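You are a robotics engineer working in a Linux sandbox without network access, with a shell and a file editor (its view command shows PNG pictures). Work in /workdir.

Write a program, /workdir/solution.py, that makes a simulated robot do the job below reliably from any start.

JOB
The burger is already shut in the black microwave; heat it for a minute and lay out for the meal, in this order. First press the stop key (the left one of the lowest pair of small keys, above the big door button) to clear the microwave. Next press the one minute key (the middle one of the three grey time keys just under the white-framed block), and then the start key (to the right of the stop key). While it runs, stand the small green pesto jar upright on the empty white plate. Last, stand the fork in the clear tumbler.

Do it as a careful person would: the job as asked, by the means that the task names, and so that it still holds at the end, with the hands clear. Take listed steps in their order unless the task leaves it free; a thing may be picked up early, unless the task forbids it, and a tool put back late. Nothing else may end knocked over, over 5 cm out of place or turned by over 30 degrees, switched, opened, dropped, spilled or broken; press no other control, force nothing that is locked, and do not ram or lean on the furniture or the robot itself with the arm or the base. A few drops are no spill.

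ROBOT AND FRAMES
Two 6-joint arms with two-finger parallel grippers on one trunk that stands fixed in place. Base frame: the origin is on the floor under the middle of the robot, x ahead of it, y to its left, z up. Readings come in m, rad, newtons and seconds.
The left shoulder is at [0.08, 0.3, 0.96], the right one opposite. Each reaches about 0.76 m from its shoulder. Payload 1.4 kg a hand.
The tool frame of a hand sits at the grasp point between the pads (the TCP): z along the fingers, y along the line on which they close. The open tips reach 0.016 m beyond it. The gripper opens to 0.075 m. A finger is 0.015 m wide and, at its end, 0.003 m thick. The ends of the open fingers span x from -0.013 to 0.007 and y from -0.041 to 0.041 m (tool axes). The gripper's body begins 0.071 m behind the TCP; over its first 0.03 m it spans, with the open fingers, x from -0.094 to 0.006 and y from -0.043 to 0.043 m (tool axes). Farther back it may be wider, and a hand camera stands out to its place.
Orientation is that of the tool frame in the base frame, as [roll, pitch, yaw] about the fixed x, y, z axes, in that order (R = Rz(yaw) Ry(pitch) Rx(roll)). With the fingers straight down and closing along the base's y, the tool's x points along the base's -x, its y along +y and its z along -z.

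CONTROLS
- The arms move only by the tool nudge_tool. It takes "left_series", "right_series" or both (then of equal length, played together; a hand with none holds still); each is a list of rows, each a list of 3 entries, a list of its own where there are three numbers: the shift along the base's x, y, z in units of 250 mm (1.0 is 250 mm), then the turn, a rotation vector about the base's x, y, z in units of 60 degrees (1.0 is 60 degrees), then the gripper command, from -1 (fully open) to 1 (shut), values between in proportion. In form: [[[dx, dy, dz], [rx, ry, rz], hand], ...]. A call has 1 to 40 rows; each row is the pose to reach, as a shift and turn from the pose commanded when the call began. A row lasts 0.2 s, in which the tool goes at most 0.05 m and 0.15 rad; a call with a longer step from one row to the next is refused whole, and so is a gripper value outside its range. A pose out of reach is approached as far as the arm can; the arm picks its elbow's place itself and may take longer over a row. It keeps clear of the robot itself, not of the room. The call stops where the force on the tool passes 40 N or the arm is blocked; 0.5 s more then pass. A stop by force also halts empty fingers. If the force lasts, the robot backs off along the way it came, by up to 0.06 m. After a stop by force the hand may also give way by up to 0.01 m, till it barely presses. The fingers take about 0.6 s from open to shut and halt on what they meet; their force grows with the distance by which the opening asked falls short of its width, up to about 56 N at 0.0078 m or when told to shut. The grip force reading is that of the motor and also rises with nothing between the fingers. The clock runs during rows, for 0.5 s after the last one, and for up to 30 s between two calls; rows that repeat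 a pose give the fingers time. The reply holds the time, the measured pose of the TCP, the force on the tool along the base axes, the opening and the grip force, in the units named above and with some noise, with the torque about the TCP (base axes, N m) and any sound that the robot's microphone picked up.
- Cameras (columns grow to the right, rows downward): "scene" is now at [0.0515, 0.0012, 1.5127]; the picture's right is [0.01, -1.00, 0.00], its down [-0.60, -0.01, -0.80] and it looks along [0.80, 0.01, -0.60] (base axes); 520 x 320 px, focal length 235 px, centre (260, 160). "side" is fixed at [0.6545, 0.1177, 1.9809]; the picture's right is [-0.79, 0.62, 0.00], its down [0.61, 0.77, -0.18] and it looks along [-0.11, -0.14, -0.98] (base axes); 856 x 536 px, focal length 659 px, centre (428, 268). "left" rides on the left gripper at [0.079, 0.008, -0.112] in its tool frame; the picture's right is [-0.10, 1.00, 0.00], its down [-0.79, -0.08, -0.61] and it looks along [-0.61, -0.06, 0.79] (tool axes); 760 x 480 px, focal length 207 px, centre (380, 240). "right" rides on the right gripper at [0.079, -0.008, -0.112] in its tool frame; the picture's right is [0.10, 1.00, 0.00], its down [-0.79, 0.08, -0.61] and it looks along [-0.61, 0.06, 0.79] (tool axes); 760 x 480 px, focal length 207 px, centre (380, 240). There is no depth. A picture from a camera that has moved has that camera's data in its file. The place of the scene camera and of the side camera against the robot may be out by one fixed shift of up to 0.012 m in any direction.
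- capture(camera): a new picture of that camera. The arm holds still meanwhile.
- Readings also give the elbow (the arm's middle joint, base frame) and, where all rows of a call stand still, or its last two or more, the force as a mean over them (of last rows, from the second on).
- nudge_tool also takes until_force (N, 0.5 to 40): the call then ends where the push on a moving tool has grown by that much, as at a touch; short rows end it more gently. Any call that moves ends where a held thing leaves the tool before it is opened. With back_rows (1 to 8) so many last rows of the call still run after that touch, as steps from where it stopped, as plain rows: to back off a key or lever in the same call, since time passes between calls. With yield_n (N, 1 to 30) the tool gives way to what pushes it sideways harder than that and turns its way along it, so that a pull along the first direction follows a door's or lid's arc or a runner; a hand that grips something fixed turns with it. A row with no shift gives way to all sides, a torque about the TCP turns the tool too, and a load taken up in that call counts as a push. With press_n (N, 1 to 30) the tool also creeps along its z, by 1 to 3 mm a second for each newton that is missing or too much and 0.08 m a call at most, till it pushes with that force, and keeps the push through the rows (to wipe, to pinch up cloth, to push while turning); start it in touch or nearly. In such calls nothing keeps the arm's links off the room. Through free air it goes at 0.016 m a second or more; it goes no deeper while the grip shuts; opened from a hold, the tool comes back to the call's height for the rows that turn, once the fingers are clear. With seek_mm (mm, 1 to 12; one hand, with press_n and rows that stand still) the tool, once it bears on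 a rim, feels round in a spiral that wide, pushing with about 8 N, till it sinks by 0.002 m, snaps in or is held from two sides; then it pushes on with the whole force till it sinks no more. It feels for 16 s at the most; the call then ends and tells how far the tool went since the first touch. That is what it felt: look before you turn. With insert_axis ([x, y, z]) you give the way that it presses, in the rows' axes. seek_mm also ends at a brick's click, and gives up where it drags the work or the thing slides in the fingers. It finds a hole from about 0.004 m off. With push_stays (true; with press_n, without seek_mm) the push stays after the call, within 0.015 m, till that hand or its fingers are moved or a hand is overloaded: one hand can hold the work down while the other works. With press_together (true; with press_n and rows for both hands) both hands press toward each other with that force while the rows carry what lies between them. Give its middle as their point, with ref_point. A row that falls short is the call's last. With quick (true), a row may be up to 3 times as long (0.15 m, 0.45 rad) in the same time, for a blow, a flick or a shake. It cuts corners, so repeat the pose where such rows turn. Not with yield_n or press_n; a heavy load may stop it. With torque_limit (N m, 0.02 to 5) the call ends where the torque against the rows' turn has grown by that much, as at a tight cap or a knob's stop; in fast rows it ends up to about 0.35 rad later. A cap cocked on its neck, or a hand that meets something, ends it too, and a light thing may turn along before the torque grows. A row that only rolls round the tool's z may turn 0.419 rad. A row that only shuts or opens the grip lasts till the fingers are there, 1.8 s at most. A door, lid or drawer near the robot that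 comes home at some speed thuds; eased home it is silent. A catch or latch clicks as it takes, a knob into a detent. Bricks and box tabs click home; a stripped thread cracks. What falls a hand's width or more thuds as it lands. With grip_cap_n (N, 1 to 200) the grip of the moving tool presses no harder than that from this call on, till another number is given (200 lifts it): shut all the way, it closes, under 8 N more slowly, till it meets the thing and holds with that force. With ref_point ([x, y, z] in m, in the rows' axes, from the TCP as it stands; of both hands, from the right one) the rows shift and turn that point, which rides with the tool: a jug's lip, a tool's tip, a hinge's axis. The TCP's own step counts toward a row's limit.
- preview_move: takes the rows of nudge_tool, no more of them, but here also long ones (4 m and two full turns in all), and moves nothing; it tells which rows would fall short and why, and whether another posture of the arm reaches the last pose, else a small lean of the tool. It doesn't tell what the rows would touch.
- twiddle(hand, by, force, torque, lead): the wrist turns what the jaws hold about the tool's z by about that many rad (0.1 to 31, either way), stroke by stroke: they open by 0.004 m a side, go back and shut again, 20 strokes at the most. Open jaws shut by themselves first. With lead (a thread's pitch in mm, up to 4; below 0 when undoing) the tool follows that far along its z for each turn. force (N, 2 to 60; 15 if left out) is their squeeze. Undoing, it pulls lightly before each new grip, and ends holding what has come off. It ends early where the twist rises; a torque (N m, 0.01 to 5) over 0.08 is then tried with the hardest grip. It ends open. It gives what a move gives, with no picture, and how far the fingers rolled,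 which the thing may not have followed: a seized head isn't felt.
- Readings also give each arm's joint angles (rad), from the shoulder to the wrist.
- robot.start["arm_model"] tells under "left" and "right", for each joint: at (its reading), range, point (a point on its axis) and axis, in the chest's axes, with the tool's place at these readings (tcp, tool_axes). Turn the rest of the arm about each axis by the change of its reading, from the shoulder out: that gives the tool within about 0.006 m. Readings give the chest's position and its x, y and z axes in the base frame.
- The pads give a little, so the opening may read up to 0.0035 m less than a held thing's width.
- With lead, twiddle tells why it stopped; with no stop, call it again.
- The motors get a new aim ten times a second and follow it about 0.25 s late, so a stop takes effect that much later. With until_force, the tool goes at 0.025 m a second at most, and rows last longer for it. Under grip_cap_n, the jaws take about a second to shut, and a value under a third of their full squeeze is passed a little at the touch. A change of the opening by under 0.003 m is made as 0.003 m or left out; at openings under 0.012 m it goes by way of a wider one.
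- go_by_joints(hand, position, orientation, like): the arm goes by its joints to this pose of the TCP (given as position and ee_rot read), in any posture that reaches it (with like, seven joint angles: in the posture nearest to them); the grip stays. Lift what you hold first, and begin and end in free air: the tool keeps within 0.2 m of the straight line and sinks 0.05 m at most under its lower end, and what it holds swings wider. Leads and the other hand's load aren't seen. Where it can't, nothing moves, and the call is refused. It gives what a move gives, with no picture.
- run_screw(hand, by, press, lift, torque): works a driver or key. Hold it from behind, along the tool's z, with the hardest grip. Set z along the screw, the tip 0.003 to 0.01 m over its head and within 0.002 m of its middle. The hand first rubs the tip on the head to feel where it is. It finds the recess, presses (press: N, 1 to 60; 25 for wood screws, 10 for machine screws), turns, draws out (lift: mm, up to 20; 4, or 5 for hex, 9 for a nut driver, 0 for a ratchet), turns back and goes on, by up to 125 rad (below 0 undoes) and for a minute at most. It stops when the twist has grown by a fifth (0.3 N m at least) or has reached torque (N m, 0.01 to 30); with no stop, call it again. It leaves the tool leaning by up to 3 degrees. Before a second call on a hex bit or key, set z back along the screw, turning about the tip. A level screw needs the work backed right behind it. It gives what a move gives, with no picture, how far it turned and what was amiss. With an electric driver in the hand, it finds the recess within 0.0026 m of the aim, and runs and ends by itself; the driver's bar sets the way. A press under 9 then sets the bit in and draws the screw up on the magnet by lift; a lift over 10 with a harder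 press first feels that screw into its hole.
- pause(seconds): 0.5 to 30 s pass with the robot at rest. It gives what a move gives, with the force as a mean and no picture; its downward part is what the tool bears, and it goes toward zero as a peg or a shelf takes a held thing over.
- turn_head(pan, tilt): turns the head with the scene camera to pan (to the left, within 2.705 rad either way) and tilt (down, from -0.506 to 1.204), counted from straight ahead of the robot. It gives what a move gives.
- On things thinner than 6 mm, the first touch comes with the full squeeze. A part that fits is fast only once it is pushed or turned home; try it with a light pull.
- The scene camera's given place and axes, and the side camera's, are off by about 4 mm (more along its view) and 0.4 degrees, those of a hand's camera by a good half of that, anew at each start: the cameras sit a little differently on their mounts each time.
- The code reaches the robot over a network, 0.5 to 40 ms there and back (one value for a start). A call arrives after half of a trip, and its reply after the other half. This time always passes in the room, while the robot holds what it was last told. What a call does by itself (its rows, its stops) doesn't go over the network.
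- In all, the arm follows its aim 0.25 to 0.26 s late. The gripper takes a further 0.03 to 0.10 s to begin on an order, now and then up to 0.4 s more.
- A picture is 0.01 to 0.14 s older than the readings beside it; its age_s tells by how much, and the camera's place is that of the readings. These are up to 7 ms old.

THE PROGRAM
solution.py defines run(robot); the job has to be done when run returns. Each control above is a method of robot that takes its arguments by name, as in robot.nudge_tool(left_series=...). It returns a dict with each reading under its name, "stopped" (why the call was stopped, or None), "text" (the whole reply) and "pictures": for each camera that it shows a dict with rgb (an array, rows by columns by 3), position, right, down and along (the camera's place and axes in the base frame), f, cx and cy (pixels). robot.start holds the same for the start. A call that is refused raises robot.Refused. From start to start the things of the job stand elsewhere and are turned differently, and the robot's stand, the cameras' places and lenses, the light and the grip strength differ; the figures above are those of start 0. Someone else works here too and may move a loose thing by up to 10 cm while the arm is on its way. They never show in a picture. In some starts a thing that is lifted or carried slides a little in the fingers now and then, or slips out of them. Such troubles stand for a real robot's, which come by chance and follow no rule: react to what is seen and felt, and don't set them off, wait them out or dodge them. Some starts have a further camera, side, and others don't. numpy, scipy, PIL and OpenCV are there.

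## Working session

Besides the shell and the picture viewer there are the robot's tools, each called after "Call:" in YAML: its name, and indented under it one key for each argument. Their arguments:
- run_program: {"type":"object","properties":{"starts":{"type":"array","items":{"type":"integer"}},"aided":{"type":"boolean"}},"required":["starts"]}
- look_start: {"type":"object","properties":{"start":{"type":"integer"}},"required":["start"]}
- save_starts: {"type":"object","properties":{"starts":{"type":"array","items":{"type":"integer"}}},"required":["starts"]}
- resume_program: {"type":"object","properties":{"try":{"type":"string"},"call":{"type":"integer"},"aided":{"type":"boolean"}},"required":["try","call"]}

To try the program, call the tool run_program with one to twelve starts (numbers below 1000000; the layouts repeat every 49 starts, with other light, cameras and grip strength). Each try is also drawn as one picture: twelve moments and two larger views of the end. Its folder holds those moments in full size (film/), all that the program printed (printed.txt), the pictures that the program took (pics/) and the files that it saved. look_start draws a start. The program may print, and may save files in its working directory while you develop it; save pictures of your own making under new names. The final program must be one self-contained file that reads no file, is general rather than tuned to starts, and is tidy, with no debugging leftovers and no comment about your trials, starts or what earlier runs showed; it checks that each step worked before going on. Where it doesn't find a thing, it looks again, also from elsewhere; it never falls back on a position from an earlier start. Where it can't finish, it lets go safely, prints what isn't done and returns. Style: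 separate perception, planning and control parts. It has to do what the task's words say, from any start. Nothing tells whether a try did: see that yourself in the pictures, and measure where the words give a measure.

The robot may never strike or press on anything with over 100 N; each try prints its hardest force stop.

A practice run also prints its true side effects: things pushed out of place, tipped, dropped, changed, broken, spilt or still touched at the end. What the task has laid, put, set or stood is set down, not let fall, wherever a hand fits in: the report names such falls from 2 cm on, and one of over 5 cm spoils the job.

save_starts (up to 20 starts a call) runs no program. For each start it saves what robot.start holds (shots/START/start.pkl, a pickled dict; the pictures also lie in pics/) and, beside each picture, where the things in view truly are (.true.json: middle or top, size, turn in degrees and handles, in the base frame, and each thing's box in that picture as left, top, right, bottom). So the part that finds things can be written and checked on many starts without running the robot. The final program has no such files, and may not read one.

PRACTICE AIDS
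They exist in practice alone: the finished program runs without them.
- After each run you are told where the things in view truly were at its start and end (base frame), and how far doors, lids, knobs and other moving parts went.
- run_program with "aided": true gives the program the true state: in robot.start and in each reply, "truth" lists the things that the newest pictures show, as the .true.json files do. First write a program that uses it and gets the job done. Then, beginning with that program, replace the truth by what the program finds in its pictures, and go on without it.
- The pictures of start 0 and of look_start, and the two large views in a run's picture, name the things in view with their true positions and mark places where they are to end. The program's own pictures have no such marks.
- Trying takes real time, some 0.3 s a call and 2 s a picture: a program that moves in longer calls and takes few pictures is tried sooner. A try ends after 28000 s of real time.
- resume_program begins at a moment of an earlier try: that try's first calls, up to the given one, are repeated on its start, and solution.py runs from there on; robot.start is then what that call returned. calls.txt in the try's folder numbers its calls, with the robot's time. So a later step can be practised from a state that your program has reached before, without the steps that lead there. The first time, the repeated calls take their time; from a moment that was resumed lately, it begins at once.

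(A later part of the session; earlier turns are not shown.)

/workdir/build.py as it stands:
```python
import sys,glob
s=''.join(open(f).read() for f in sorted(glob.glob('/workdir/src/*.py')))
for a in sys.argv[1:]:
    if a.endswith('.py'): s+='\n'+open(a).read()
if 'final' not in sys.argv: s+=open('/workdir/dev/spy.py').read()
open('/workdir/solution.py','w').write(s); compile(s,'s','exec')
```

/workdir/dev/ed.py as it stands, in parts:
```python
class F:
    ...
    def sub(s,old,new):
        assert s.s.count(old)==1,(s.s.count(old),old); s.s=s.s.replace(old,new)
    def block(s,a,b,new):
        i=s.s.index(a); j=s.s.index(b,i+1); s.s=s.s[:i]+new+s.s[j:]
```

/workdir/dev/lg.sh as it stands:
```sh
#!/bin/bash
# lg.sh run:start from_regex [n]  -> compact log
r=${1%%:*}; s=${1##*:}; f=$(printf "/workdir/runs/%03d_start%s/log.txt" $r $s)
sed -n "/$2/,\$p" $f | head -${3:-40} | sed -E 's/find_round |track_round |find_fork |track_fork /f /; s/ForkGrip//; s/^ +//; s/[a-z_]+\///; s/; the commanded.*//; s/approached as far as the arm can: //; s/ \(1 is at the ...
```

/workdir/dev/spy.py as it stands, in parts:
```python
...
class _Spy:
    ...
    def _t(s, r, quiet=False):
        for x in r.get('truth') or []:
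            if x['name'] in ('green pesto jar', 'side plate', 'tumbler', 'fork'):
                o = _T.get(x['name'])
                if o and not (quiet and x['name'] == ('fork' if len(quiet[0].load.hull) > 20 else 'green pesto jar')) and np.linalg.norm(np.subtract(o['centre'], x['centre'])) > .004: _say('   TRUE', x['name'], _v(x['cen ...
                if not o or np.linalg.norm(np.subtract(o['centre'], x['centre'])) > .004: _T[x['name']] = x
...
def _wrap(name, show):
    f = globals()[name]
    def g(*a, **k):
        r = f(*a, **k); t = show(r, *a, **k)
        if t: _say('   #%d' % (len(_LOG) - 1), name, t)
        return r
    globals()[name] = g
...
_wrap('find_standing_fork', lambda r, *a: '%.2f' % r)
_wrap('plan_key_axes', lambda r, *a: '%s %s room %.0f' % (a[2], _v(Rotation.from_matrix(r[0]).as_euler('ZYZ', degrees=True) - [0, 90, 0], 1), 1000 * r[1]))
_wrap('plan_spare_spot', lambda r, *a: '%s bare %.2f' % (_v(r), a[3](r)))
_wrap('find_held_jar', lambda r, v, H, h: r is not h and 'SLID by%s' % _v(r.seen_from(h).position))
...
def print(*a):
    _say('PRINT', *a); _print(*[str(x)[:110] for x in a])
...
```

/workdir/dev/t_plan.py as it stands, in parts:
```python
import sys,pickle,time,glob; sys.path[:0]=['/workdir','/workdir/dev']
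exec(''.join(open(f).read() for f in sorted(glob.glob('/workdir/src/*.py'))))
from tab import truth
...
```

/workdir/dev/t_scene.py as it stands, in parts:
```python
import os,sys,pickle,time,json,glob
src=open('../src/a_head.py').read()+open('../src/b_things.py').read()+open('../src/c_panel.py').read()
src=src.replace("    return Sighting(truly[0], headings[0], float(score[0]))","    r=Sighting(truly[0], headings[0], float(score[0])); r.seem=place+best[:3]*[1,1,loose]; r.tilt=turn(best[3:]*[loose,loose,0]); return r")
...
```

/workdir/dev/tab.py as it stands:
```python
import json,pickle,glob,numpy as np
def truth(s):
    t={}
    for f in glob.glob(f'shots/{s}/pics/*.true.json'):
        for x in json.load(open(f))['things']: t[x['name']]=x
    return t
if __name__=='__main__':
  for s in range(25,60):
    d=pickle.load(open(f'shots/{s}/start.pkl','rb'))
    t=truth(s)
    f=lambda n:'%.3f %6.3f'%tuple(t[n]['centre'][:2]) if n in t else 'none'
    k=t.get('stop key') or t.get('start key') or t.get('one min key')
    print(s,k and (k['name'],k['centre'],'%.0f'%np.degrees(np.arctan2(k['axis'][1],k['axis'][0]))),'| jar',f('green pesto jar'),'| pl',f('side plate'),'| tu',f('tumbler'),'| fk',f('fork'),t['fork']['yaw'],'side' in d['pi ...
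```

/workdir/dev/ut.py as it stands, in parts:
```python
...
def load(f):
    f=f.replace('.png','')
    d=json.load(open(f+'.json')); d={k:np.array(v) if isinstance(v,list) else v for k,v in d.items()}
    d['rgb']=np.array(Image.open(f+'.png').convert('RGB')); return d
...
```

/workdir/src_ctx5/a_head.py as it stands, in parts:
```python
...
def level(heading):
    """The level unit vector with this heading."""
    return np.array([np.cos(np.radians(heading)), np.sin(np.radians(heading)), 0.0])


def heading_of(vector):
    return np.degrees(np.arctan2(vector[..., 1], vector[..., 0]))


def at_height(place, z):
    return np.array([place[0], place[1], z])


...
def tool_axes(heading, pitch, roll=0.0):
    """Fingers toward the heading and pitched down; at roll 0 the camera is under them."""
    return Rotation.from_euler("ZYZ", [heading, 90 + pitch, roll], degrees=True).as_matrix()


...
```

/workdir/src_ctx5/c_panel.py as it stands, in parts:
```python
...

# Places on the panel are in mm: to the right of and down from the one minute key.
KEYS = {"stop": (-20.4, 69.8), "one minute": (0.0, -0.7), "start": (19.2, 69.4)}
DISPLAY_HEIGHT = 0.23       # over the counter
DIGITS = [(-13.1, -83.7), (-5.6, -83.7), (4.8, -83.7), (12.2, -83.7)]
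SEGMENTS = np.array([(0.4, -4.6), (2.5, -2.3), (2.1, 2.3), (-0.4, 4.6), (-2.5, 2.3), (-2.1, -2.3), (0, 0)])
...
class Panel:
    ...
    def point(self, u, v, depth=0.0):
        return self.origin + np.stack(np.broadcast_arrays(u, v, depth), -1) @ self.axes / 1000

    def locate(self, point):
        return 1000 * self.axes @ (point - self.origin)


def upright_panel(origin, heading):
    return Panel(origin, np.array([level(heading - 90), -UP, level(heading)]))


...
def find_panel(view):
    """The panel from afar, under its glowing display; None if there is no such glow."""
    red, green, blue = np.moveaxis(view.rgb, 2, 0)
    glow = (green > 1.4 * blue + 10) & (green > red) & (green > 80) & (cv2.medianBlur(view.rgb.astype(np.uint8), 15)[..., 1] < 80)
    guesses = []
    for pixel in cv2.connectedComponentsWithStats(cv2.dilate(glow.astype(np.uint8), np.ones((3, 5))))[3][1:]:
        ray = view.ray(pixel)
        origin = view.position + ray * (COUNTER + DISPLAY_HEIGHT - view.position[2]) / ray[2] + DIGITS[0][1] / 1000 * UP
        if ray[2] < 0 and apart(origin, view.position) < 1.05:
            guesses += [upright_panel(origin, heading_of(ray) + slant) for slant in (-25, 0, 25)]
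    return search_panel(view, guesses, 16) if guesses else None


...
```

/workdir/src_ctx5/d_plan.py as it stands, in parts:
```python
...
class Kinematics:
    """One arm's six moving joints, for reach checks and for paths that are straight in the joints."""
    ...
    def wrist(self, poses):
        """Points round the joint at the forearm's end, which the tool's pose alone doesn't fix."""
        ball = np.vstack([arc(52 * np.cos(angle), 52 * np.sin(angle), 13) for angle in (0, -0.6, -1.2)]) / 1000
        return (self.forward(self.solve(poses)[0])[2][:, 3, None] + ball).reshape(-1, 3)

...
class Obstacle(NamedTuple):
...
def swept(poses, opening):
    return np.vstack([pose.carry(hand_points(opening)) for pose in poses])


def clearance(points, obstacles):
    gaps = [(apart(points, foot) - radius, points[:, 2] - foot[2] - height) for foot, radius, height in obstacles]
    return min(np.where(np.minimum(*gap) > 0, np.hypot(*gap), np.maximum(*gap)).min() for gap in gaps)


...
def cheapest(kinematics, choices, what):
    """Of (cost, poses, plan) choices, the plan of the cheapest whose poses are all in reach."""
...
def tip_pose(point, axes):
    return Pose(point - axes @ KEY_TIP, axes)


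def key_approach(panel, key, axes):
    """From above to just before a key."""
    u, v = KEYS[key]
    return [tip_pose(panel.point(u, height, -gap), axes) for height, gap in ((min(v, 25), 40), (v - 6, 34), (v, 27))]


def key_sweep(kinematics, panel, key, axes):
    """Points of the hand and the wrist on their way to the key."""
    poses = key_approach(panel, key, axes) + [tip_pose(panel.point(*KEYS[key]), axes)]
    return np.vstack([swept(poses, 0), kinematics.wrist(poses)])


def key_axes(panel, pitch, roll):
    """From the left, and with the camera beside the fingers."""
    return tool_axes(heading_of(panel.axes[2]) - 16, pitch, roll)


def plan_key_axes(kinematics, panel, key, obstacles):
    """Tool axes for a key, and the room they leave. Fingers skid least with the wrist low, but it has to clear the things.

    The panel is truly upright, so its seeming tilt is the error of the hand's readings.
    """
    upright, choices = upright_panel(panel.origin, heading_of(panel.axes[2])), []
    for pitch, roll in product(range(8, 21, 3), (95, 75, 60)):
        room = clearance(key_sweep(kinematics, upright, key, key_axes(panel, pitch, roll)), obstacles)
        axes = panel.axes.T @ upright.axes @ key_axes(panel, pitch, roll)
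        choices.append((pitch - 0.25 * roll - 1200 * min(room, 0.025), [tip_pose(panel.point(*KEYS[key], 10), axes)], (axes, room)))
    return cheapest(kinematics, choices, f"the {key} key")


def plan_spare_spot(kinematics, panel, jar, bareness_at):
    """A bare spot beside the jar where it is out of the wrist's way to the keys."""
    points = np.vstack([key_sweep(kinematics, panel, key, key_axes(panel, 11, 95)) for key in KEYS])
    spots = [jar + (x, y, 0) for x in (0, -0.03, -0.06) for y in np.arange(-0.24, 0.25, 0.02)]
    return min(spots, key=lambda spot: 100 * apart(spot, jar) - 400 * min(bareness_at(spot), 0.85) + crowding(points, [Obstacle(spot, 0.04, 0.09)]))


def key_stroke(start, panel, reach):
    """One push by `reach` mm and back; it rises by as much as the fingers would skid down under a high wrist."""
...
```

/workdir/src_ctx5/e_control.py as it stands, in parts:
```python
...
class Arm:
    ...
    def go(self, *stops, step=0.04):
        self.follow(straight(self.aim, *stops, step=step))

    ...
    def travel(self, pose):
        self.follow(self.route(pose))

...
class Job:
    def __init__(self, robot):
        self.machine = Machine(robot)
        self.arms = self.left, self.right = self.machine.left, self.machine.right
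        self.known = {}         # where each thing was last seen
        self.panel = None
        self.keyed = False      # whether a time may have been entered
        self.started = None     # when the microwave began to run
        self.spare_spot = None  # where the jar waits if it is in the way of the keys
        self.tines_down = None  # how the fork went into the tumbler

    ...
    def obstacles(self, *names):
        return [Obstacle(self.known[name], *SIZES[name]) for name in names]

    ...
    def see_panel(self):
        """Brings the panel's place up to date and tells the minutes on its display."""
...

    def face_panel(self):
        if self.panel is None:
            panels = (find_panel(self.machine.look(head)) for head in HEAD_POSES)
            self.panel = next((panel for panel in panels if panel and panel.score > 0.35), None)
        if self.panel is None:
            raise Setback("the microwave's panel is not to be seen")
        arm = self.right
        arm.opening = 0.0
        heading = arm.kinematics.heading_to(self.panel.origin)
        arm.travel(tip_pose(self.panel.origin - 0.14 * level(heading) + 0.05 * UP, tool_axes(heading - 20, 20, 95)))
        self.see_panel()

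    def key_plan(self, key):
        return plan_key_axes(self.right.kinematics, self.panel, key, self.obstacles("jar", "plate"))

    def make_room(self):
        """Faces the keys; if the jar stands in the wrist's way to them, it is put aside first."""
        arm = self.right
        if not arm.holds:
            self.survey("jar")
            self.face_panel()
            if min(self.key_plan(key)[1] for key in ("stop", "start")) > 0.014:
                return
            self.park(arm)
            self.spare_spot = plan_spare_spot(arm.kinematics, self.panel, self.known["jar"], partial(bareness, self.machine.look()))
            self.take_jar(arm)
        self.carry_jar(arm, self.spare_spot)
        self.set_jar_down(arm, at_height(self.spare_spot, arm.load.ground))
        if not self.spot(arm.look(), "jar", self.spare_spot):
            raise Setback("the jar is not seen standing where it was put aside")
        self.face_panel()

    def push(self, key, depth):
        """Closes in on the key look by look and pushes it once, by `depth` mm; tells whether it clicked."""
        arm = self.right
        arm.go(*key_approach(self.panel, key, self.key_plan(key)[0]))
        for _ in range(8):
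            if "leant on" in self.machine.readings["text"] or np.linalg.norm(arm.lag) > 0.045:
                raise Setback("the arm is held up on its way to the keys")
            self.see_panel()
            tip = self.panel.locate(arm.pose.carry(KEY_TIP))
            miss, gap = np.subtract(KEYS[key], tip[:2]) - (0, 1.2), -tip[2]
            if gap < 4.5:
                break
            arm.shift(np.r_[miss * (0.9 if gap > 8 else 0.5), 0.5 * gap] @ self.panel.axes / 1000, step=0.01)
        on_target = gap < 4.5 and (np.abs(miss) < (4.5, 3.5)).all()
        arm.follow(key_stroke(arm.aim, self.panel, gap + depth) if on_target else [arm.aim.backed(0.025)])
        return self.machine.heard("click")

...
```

```bash
cd /workdir; grep -h 'push R' runs/01[345]*/log.txt | grep -v 'n6 d(-2' | sed -E 's/.*lag(-?[0-9]+).*/\1/' | sort -n | uniq -c | awk '{printf "%s:%s ", $2,$1}'; echo; dev/lg.sh 15:206 'take_jar' 45
```

```text
-91:1 -61:1 -26:1 -9:1 -6:1 -5:1 -4:3 -3:1 -2:12 -1:21 -0:4 0:8 1:2 2:10 3:11 4:22 5:62 6:88 7:90 8:36 9:11 10:8 11:4 13:1 14:1 15:2 17:1 22:1 25:1 27:1 28:1 31:5 32:3 33:1 34:2 35:7 36:3 37:5 44:1 57:1 59:1 78:1 114:1 
35 travel R n17 d(-347 53 6) p(370 -230 1065) F(3 -1 2) w75 lag2
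#22 f right sto jar 0.73 (458 -207 914) err(5 5)
37 steer R n4 d(25 8 -56) p(392 -220 1009) F(-2 -2 1) w75 lag3
#23 f right sto jar 0.64 (462 -206 913) err(9 6)
39 steer R n3 d(36 6 -28) p(423 -214 975) F(-5 -2 -1) w75 lag-4
#24 f right sto jar 0.55 (456 -210 910) err(3 2)
40 steer R n3 d(38 5 -33) p(464 -207 946) F(1 0 2) w75 lag1
41 steer R n1 d(-2 -0 -4) p(466 -207 947) F(4 2 4) w75 lag7
42 steer R n1 d(-5 -0 -5) p(466 -208 946) F(-3 1 3) w75 lag11
43 set_fingers R n2 d(0 0 0) p(467 -204 950) F(-0 -1 3) w57 lag15
#25 f scene e plate 0.96 (507 9 900) err(-0 5)
#26 find_held_jar SLID by(-0 0 -11)
45 steer R n4 d(0 0 49) p(448 -211 960) F(-3 -0 -7) w57 lag-24 in(15 -3 -7) tilt10/p47
#27 find_held_jar SLID by(-0 0 -9)
47 steer R n4 d(0 0 45) p(448 -211 1005) F(-0 0 -6) w57 lag-25 in(15 -3 -7) tilt10/p47
#28 find_held_jar SLID by(0 -0 10)
48 steer R n2 d(13 45 -7) p(460 -169 1004) F(-5 -2 -5) w57 lag-18 in(16 -4 -8) tilt8/p46
50 steer R n2 d(13 46 -6) p(474 -124 999) F(-6 -4 -6) w57 lag-17 in(17 -6 -8) tilt7/p44
#30 find_held_jar SLID by(0 -0 6)
51 steer R n2 d(13 46 -7) p(490 -81 990) F(-3 -1 -3) w57 lag-19 in(17 -5 -8) tilt6/p43
52 steer R n2 d(12 47 1) p(507 -32 992) F(-10 -4 -6) w57 lag-19 in(19 -7 -8) tilt5/p42
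53 steer R n1 d(4 23 -0) p(512 -7 990) F(-7 -5 -7) w57 lag-21 in(19 -8 -8) tilt4/p41
54 steer R n1 d(2 22 2) p(514 13 993) F(-6 -6 -5) w57 lag-19 in(20 -8 -8) tilt4/p40
#35 f right e plate 0.90 (507 15 917) err(-0 11)
56 steer R n1 d(0 7 -11) p(515 20 984) F(0 0 -2) w57 lag-17 in(20 -9 -8) tilt4/p40
57 lower R n2 d(0 0 -10) p(513 21 974) F(0 0 -1) w57 lag-17 in(21 -10 -8) tilt4/p41
57 lower R n1 d(0 0 -6) p(513 21 969) F(0 -0 -1) w57 lag-16 in(20 -9 -8) tilt4/p40
58 lower R n1 d(0 0 -6) p(512 22 964) F(2 1 -1) w57 lag-15 in(19 -9 -8) tilt4/p40
59 lower R n1 d(0 0 -6) p(513 22 960) F(2 1 0) w57 lag-13 in(21 -9 -8) tilt3/p40
60 lower R n1 d(0 0 -6) p(516 25 960) F(4 2 1) w57 lag-7 in(20 -9 -8) tilt2/p39
60 lower R n1 d(0 0 -6) p(517 26 960) F(2 1 2) w57 lag-1 in(20 -9 -8) tilt2/p38
61 set_down R n2 d(0 0 12) p(516 25 961) F(-4 -1 -4) w57 lag-12 in(21 -9 -8) tilt2/p38
62 set_fingers R n2 d(0 0 0) p(516 25 961) F(-3 -3 -3) w75 lag-12
64 set_jar_down R n6 d(-78 -61 131) p(440 -30 1100) F(0 -0 -4) w75 lag-4
#36 f right sto jar 0.78 (512 13 922) err(6 6)
#36 f right e plate 0.67 (505 10 915) err(-2 6)
67 park R n9 d(-140 -298 95) p(298 -331 1199) F(1 1 3) w75 lag-1
#37 f scene tumbler 0.57 (587 343 900) err(-5 6)
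#38 f scene fork 0.66 (394 293 900) h247 err(-3 7) 1
71 travel L n10 d(158 -285 -39) p(316 294 1109) F(-1 2 1) w32 lag-1
#39 f left fork 0.64 (409 297 900) h243 err(12 11) -3
#39 plan_fork_grip (tines_down=True, tilt=0, lean=0)
74 travel L n9 d(72 15 -78) p(387 309 1034) F(1 -1 2) w32 lag3
#40 f left fork 0.85 (399 289 900) h246 err(2 3) 0
#40 f left fork 0.86 (396 287 900) h247 err(-1 1) 1
```

```bash
cd /workdir/dev; cat t_ov2.py; python t_ov2.py 15:206 26 27 28 30 2>&1 | tail
```

```text
from show import *
ims=[]
for a in sys.argv[1:]:
    if ':' in a: r=a; continue
    l=log(r)[int(a)]; v=mkview(l,r); im=(255*(v.rgb/255)**.75).astype(np.uint8); im[v.free<.5,2]=120; im=cv2.resize(im,None,fx=1.5,fy=1.5,interpolation=cv2.INTER_CUBIC)
    (p,ax),hull=l['load'][l['cam']]; held=Pose(p,ax); H=pose(l,l['cam']); jar=len(hull)<20
    sc,P=(find_held_jar if jar else find_held_fork)(v,H,held)
    pts=jar_shape(.13)[0][0].points if jar else fork_outline(1).points[::2]
    for Q,c in((held,(255,0,0)),(P,(0,255,0))):
        for q in v.project(H.then(Q).carry(pts)): cv2.circle(im,tuple((1.5*q+.25).round().astype(int)),1,c,-1)
    ims.append(im[190:520,440:700] if jar else im[:330,440:700])
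cv2.imwrite('/workdir/m1.png',np.hstack(ims)[...,::-1])
Traceback (most recent call last):
  File "/workdir/dev/t_ov2.py", line 10, in <module>
    for q in v.project(H.then(Q).carry(pts)): cv2.circle(im,tuple((1.5*q+.25).round().astype(int)),1,c,-1)
                       ~~~~~~^^^
  File "<string>", line 82, in then
AttributeError: 'numpy.ndarray' object has no attribute 'position'. Did you mean: 'partition'?
```

```bash
cd /workdir/dev; sed -i 's/sc,P=(find_held_jar/P=(find_held_jar/; s/ims.append(im\[190:520,440:700\] if jar/ims.append(im[130:560,420:720] if jar/' t_ov2.py; python t_ov2.py 15:206 26 27 28 30 2>&1 | tail
```

```text
(no output)
```

View /workdir/m1.png

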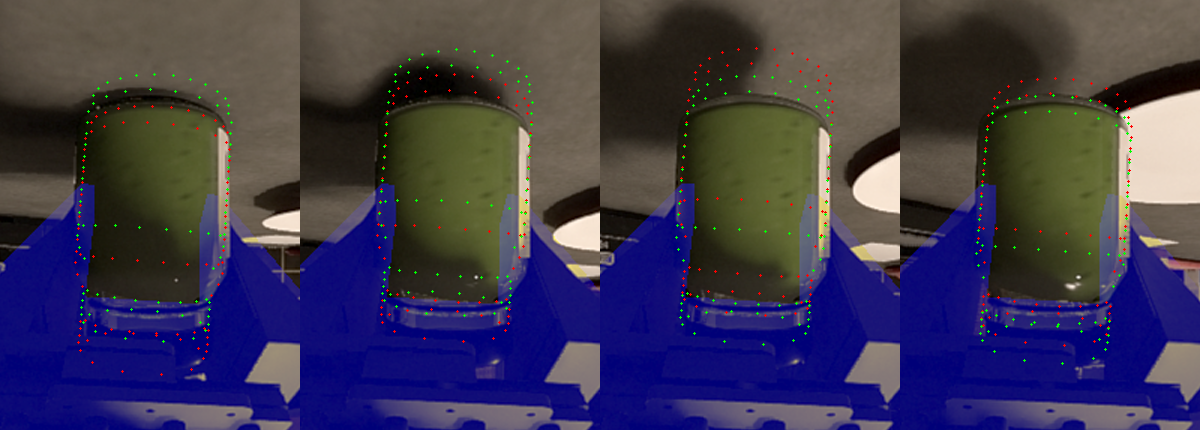

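```bash
cd /workdir; cat > /tmp/e1.py <<'EOF'
from ed import F
with F('src/d_plan.py') as f:
    f.block('def key_axes(panel, pitch, roll):','def plan_spare_spot(','''def key_axes(panel, pitch, roll):
    """From the left, and with the camera beside the fingers.

    The panel is truly upright, so its seeming tilt is the error of the hand's readings.
    """
    return panel.axes.T @ panel.upright.axes @ tool_axes(heading_of(panel.axes[2]) - 16, pitch, roll)


def key_sweep(kinematics, panel, key, slant):
    """Points of the hand and the wrist on their way to the key."""
    axes = key_axes(panel.upright, *slant)
    poses = key_approach(panel.upright, key, axes) + [tip_pose(panel.upright.point(*KEYS[key]), axes)]
    return np.vstack([swept(poses, 0), kinematics.wrist(poses)])


def plan_key_slant(kinematics, panel, key, obstacles):
    """Pitch and roll for a key, and the room they leave. Fingers skid least with the wrist low, but it has to clear the things."""
    choices = []
    for slant in product(range(8, 21, 3), (95, 75, 60)):
        room = clearance(key_sweep(kinematics, panel, key, slant), obstacles)
        pressed = tip_pose(panel.point(*KEYS[key], 12), key_axes(panel, *slant))
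        choices.append((slant[0] - 0.25 * slant[1] - 1200 * min(room, 0.025), [pressed], (slant, room)))
    return cheapest(kinematics, choices, f"the {key} key")


''')
    f.sub('''def key_sweep(kinematics, panel, key, axes):
    """Points of the hand and the wrist on their way to the key."""
    poses = key_approach(panel, key, axes) + [tip_pose(panel.point(*KEYS[key]), axes)]
    return np.vstack([swept(poses, 0), kinematics.wrist(poses)])


''','')
    f.sub('key_sweep(kinematics, panel, key, key_axes(panel, 11, 95))','key_sweep(kinematics, panel, key, (11, 95))')
with F('src/c_panel.py') as f:
    f.sub('''        return 1000 * self.axes @ (point - self.origin)
''','''        return 1000 * self.axes @ (point - self.origin)

    @property
    def upright(self):
        return upright_panel(self.origin, heading_of(self.axes[2]))
''')
EOF
cat dev/ed.py; PYTHONPATH=dev python /tmp/e1.py; sed -n '/^def key_approach/,/^def key_stroke/p' src/d_plan.py
```

```text
class F:
    def __init__(s,p): s.p='/workdir/'+p; s.s=open(s.p).read()
    def __enter__(s): return s
    def __exit__(s,t,*a):
        if t is None: open(s.p,'w').write(s.s)
    def sub(s,old,new):
        assert s.s.count(old)==1,(s.s.count(old),old); s.s=s.s.replace(old,new)
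    def block(s,a,b,new):
        i=s.s.index(a); j=s.s.index(b,i+1); s.s=s.s[:i]+new+s.s[j:]
def key_approach(panel, key, axes):
    """From above to just before a key."""
    u, v = KEYS[key]
    return [tip_pose(panel.point(u, height, -gap), axes) for height, gap in ((min(v, 25), 40), (v - 6, 34), (v, 27))]


def key_axes(panel, pitch, roll):
    """From the left, and with the camera beside the fingers.

    The panel is truly upright, so its seeming tilt is the error of the hand's readings.
    """
    return panel.axes.T @ panel.upright.axes @ tool_axes(heading_of(panel.axes[2]) - 16, pitch, roll)


def key_sweep(kinematics, panel, key, slant):
    """Points of the hand and the wrist on their way to the key."""
    axes = key_axes(panel.upright, *slant)
    poses = key_approach(panel.upright, key, axes) + [tip_pose(panel.upright.point(*KEYS[key]), axes)]
    return np.vstack([swept(poses, 0), kinematics.wrist(poses)])


def plan_key_slant(kinematics, panel, key, obstacles):
    """Pitch and roll for a key, and the room they leave. Fingers skid least with the wrist low, but it has to clear the things."""
    choices = []
    for slant in product(range(8, 21, 3), (95, 75, 60)):
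        room = clearance(key_sweep(kinematics, panel, key, slant), obstacles)
        pressed = tip_pose(panel.point(*KEYS[key], 12), key_axes(panel, *slant))
        choices.append((slant[0] - 0.25 * slant[1] - 1200 * min(room, 0.025), [pressed], (slant, room)))
    return cheapest(kinematics, choices, f"the {key} key")


def plan_spare_spot(kinematics, panel, jar, bareness_at):
    """A bare spot beside the jar where it is out of the wrist's way to the keys."""
    points = np.vstack([key_sweep(kinematics, panel, key, (11, 95)) for key in KEYS])
    spots = [jar + (x, y, 0) for x in (0, -0.03, -0.06) for y in np.arange(-0.24, 0.25, 0.02)]
    return min(spots, key=lambda spot: 100 * apart(spot, jar) - 400 * min(bareness_at(spot), 0.85) + crowding(points, [Obstacle(spot, 0.04, 0.09)]))


def key_stroke(start, panel, reach):
```

```bash
cd /workdir; cat > /tmp/t.py <<'EOF'
import sys; sys.path[:0]=['/workdir/dev']
from tab import truth
import numpy as np
for s in (0,1,2,3,9,33):
    T=truth(s); print({k:np.round(v['centre'],4).tolist() for k,v in T.items() if k in('one min key','stop key','start key')})
EOF
python /tmp/t.py
```

```text
{'stop key': [0.804, -0.289, 0.976], 'one min key': [0.798, -0.309, 1.046], 'start key': [0.793, -0.327, 0.977]}
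{'stop key': [0.804, -0.289, 0.976], 'start key': [0.793, -0.327, 0.977]}
{'stop key': [0.804, -0.289, 0.976], 'one min key': [0.798, -0.309, 1.046], 'start key': [0.793, -0.327, 0.977]}
{'stop key': [0.804, -0.339, 0.976], 'start key': [0.793, -0.377, 0.977]}
{'stop key': [0.804, -0.289, 0.976], 'one min key': [0.798, -0.309, 1.046], 'start key': [0.793, -0.327, 0.977]}
{'stop key': [0.754, -0.389, 0.976], 'one min key': [0.748, -0.409, 1.046], 'start key': [0.743, -0.427, 0.977]}
```

```bash
cd /workdir; cat > /tmp/e2.py <<'EOF'
from ed import F
with F('src/c_panel.py') as f:
    f.sub('''        return upright_panel(self.origin, heading_of(self.axes[2]))
''','''        """As it truly stands; a hand sees it a little tilted, raised or lowered by the error of its readings."""
        return upright_panel(at_height(self.origin, COUNTER + PANEL_HEIGHT), heading_of(self.axes[2]))
''')
    f.sub('DISPLAY_HEIGHT = 0.23       # over the counter\n','PANEL_HEIGHT = 0.146        # of that key, over the counter\n')
    f.sub('''        ray = view.ray(pixel)
        origin = view.position + ray * (COUNTER + DISPLAY_HEIGHT - view.position[2]) / ray[2] + DIGITS[0][1] / 1000 * UP
''','''        ray, display = view.ray(pixel), COUNTER + PANEL_HEIGHT - DIGITS[0][1] / 1000
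        origin = at_height(view.position + ray * (display - view.position[2]) / ray[2], COUNTER + PANEL_HEIGHT)
''')
with F('src/d_plan.py') as f:
    f.sub('''    """From the left, and with the camera beside the fingers.

    The panel is truly upright, so its seeming tilt is the error of the hand's readings.
    """
''','''    """From the left, with the camera beside the fingers, and allowing for the panel's seeming tilt."""
''')
with F('src/e_control.py') as f:
    f.block('    def key_plan(self, key):','    def make_room(self):','')
    f.sub('''        arm.travel(tip_pose(self.panel.origin - 0.14 * level(heading) + 0.05 * UP, tool_axes(heading - 20, 20, 95)))
        self.see_panel()
''','''        arm.travel(tip_pose(self.panel.origin - 0.14 * level(heading) + 0.05 * UP, tool_axes(heading - 20, 20, 95)))
        self.see_panel()
        plans = {key: plan_key_slant(arm.kinematics, self.panel, key, self.obstacles("jar", "plate")) for key in KEYS}
        self.slants = {key: slant for key, (slant, _) in plans.items()}
        return min(room for _, room in plans.values())
''')
    f.sub('''    def face_panel(self):
''','''    def face_panel(self):
        """Brings the hand before the panel and plans its ways to the keys; tells how much room they leave."""
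''')
    f.sub('''            self.face_panel()
            if min(self.key_plan(key)[1] for key in ("stop", "start")) > 0.014:
                return
''','''            if self.face_panel() > self.room_needed:
                return
''')
    f.sub('''        arm.go(*key_approach(self.panel, key, self.key_plan(key)[0]))
        for _ in range(8):
            if "leant on" in self.machine.readings["text"] or np.linalg.norm(arm.lag) > 0.045:
                raise''','''        arm.go(*key_approach(self.panel, key, key_axes(self.panel, *self.slants[key])))
        for _ in range(8):
            if "leant on" in self.machine.readings["text"] or arm.lag[2] < -0.022:
                self.room_needed += 0.015
                raise''')
    f.sub('''        self.keyed = False ''','''        self.slants = {}        # the hand's pitch and roll for each key
        self.room_needed = 0.016
        self.keyed = False ''')
with F('dev/spy.py') as f:
    f.block("_wrap('plan_key_axes'","_wrap('plan_spare_spot'","_wrap('plan_key_slant', lambda r, *a: '%s (0 %d %d) room %.0f' % (a[2], *r[0], 1000 * r[1]))\n")
EOF
PYTHONPATH=dev python /tmp/e2.py; sed -i 's/plan_key_axes/plan_key_slant/g' dev/sum.sh
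cat > dev/t_key.py <<'EOF'
import sys,pickle,time,glob; sys.path[:0]=['/workdir','/workdir/dev']
exec(''.join(open(f).read() for f in sorted(glob.glob('/workdir/src/*.py'))))
from tab import truth
out=[]
for s in range(49):
    d=pickle.load(open(f'shots/{s}/start.pkl','rb')); T=truth(s); R=Kinematics(d,'right')
    jar=at_height(T['green pesto jar']['centre'],.9)
    for k,n in (('stop','stop key'),('start','start key'),('one minute','one min key')):
        if n in T: pan=upright_panel(np.array(T[n]['centre']),-16); pan=upright_panel(pan.point(-KEYS[k][0],-KEYS[k][1],-1.5),-16); break
    else: continue
    o='%d'%s; ob=[Obstacle(jar,.03,.09)]; t=time.time()
    for k in ('stop','start'):
        a,c=plan_key_slant(R,pan,k,ob)
        o+=' %.0f/%.0f%s'%(*a,'(%.0f)'%(1000*c) if c<.022 else '')
    out.append(o.replace('/95',''))
print(' | '.join(out),time.time()-t)
EOF
OMP_NUM_THREADS=1 python dev/t_key.py
```

```text
0 20 8(21) | 1 20 17 | 2 14 8 | 3 8 8 | 4 20 8 | 5 20 20 | 6 14 14 | 7 20 8 | 8 20 20 | 9 20 20 | 10 14 14 | 11 17 8 | 12 17/75(13) 17/60(21) | 13 17/75 14/60 | 14 20 20 | 15 8 8 | 16 8 8 | 17 8 8 | 18 14/60(15) 14/75 | 19 20 17/75 | 20 8 8 | 21 20 20 | 22 17 14 | 23 20 20 | 24 8 8 | 25 20 20 | 26 17/75(19) 17/60(22) | 27 20 20 | 28 14/60(13) 20 | 29 20 20 | 30 8 8 | 31 11/60 8 | 32 20 20 | 33 20/60(16) 17/75(12) | 34 8 8 | 35 14 14 | 36 14/60(19) 17/60(21) | 37 20(10) 17/75 | 38 20 20 | 39 20 8/75(21) | 40 20 8 | 42 8 8 | 43 17/75 20/75 | 44 20 14 | 45 17 14 | 46 20 20 | 47 17/75(11) 17/60 | 48 8 8 0.39473724365234375
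```

```bash
cd /workdir; python build.py; python -c "print([(s,s%49) for s in (229,214,222,232,239,310,311,313,315,316,317,318)])"
```

```text
[(229, 33), (214, 18), (222, 26), (232, 36), (239, 43), (310, 16), (311, 17), (313, 19), (315, 21), (316, 22), (317, 23), (318, 24)]
```

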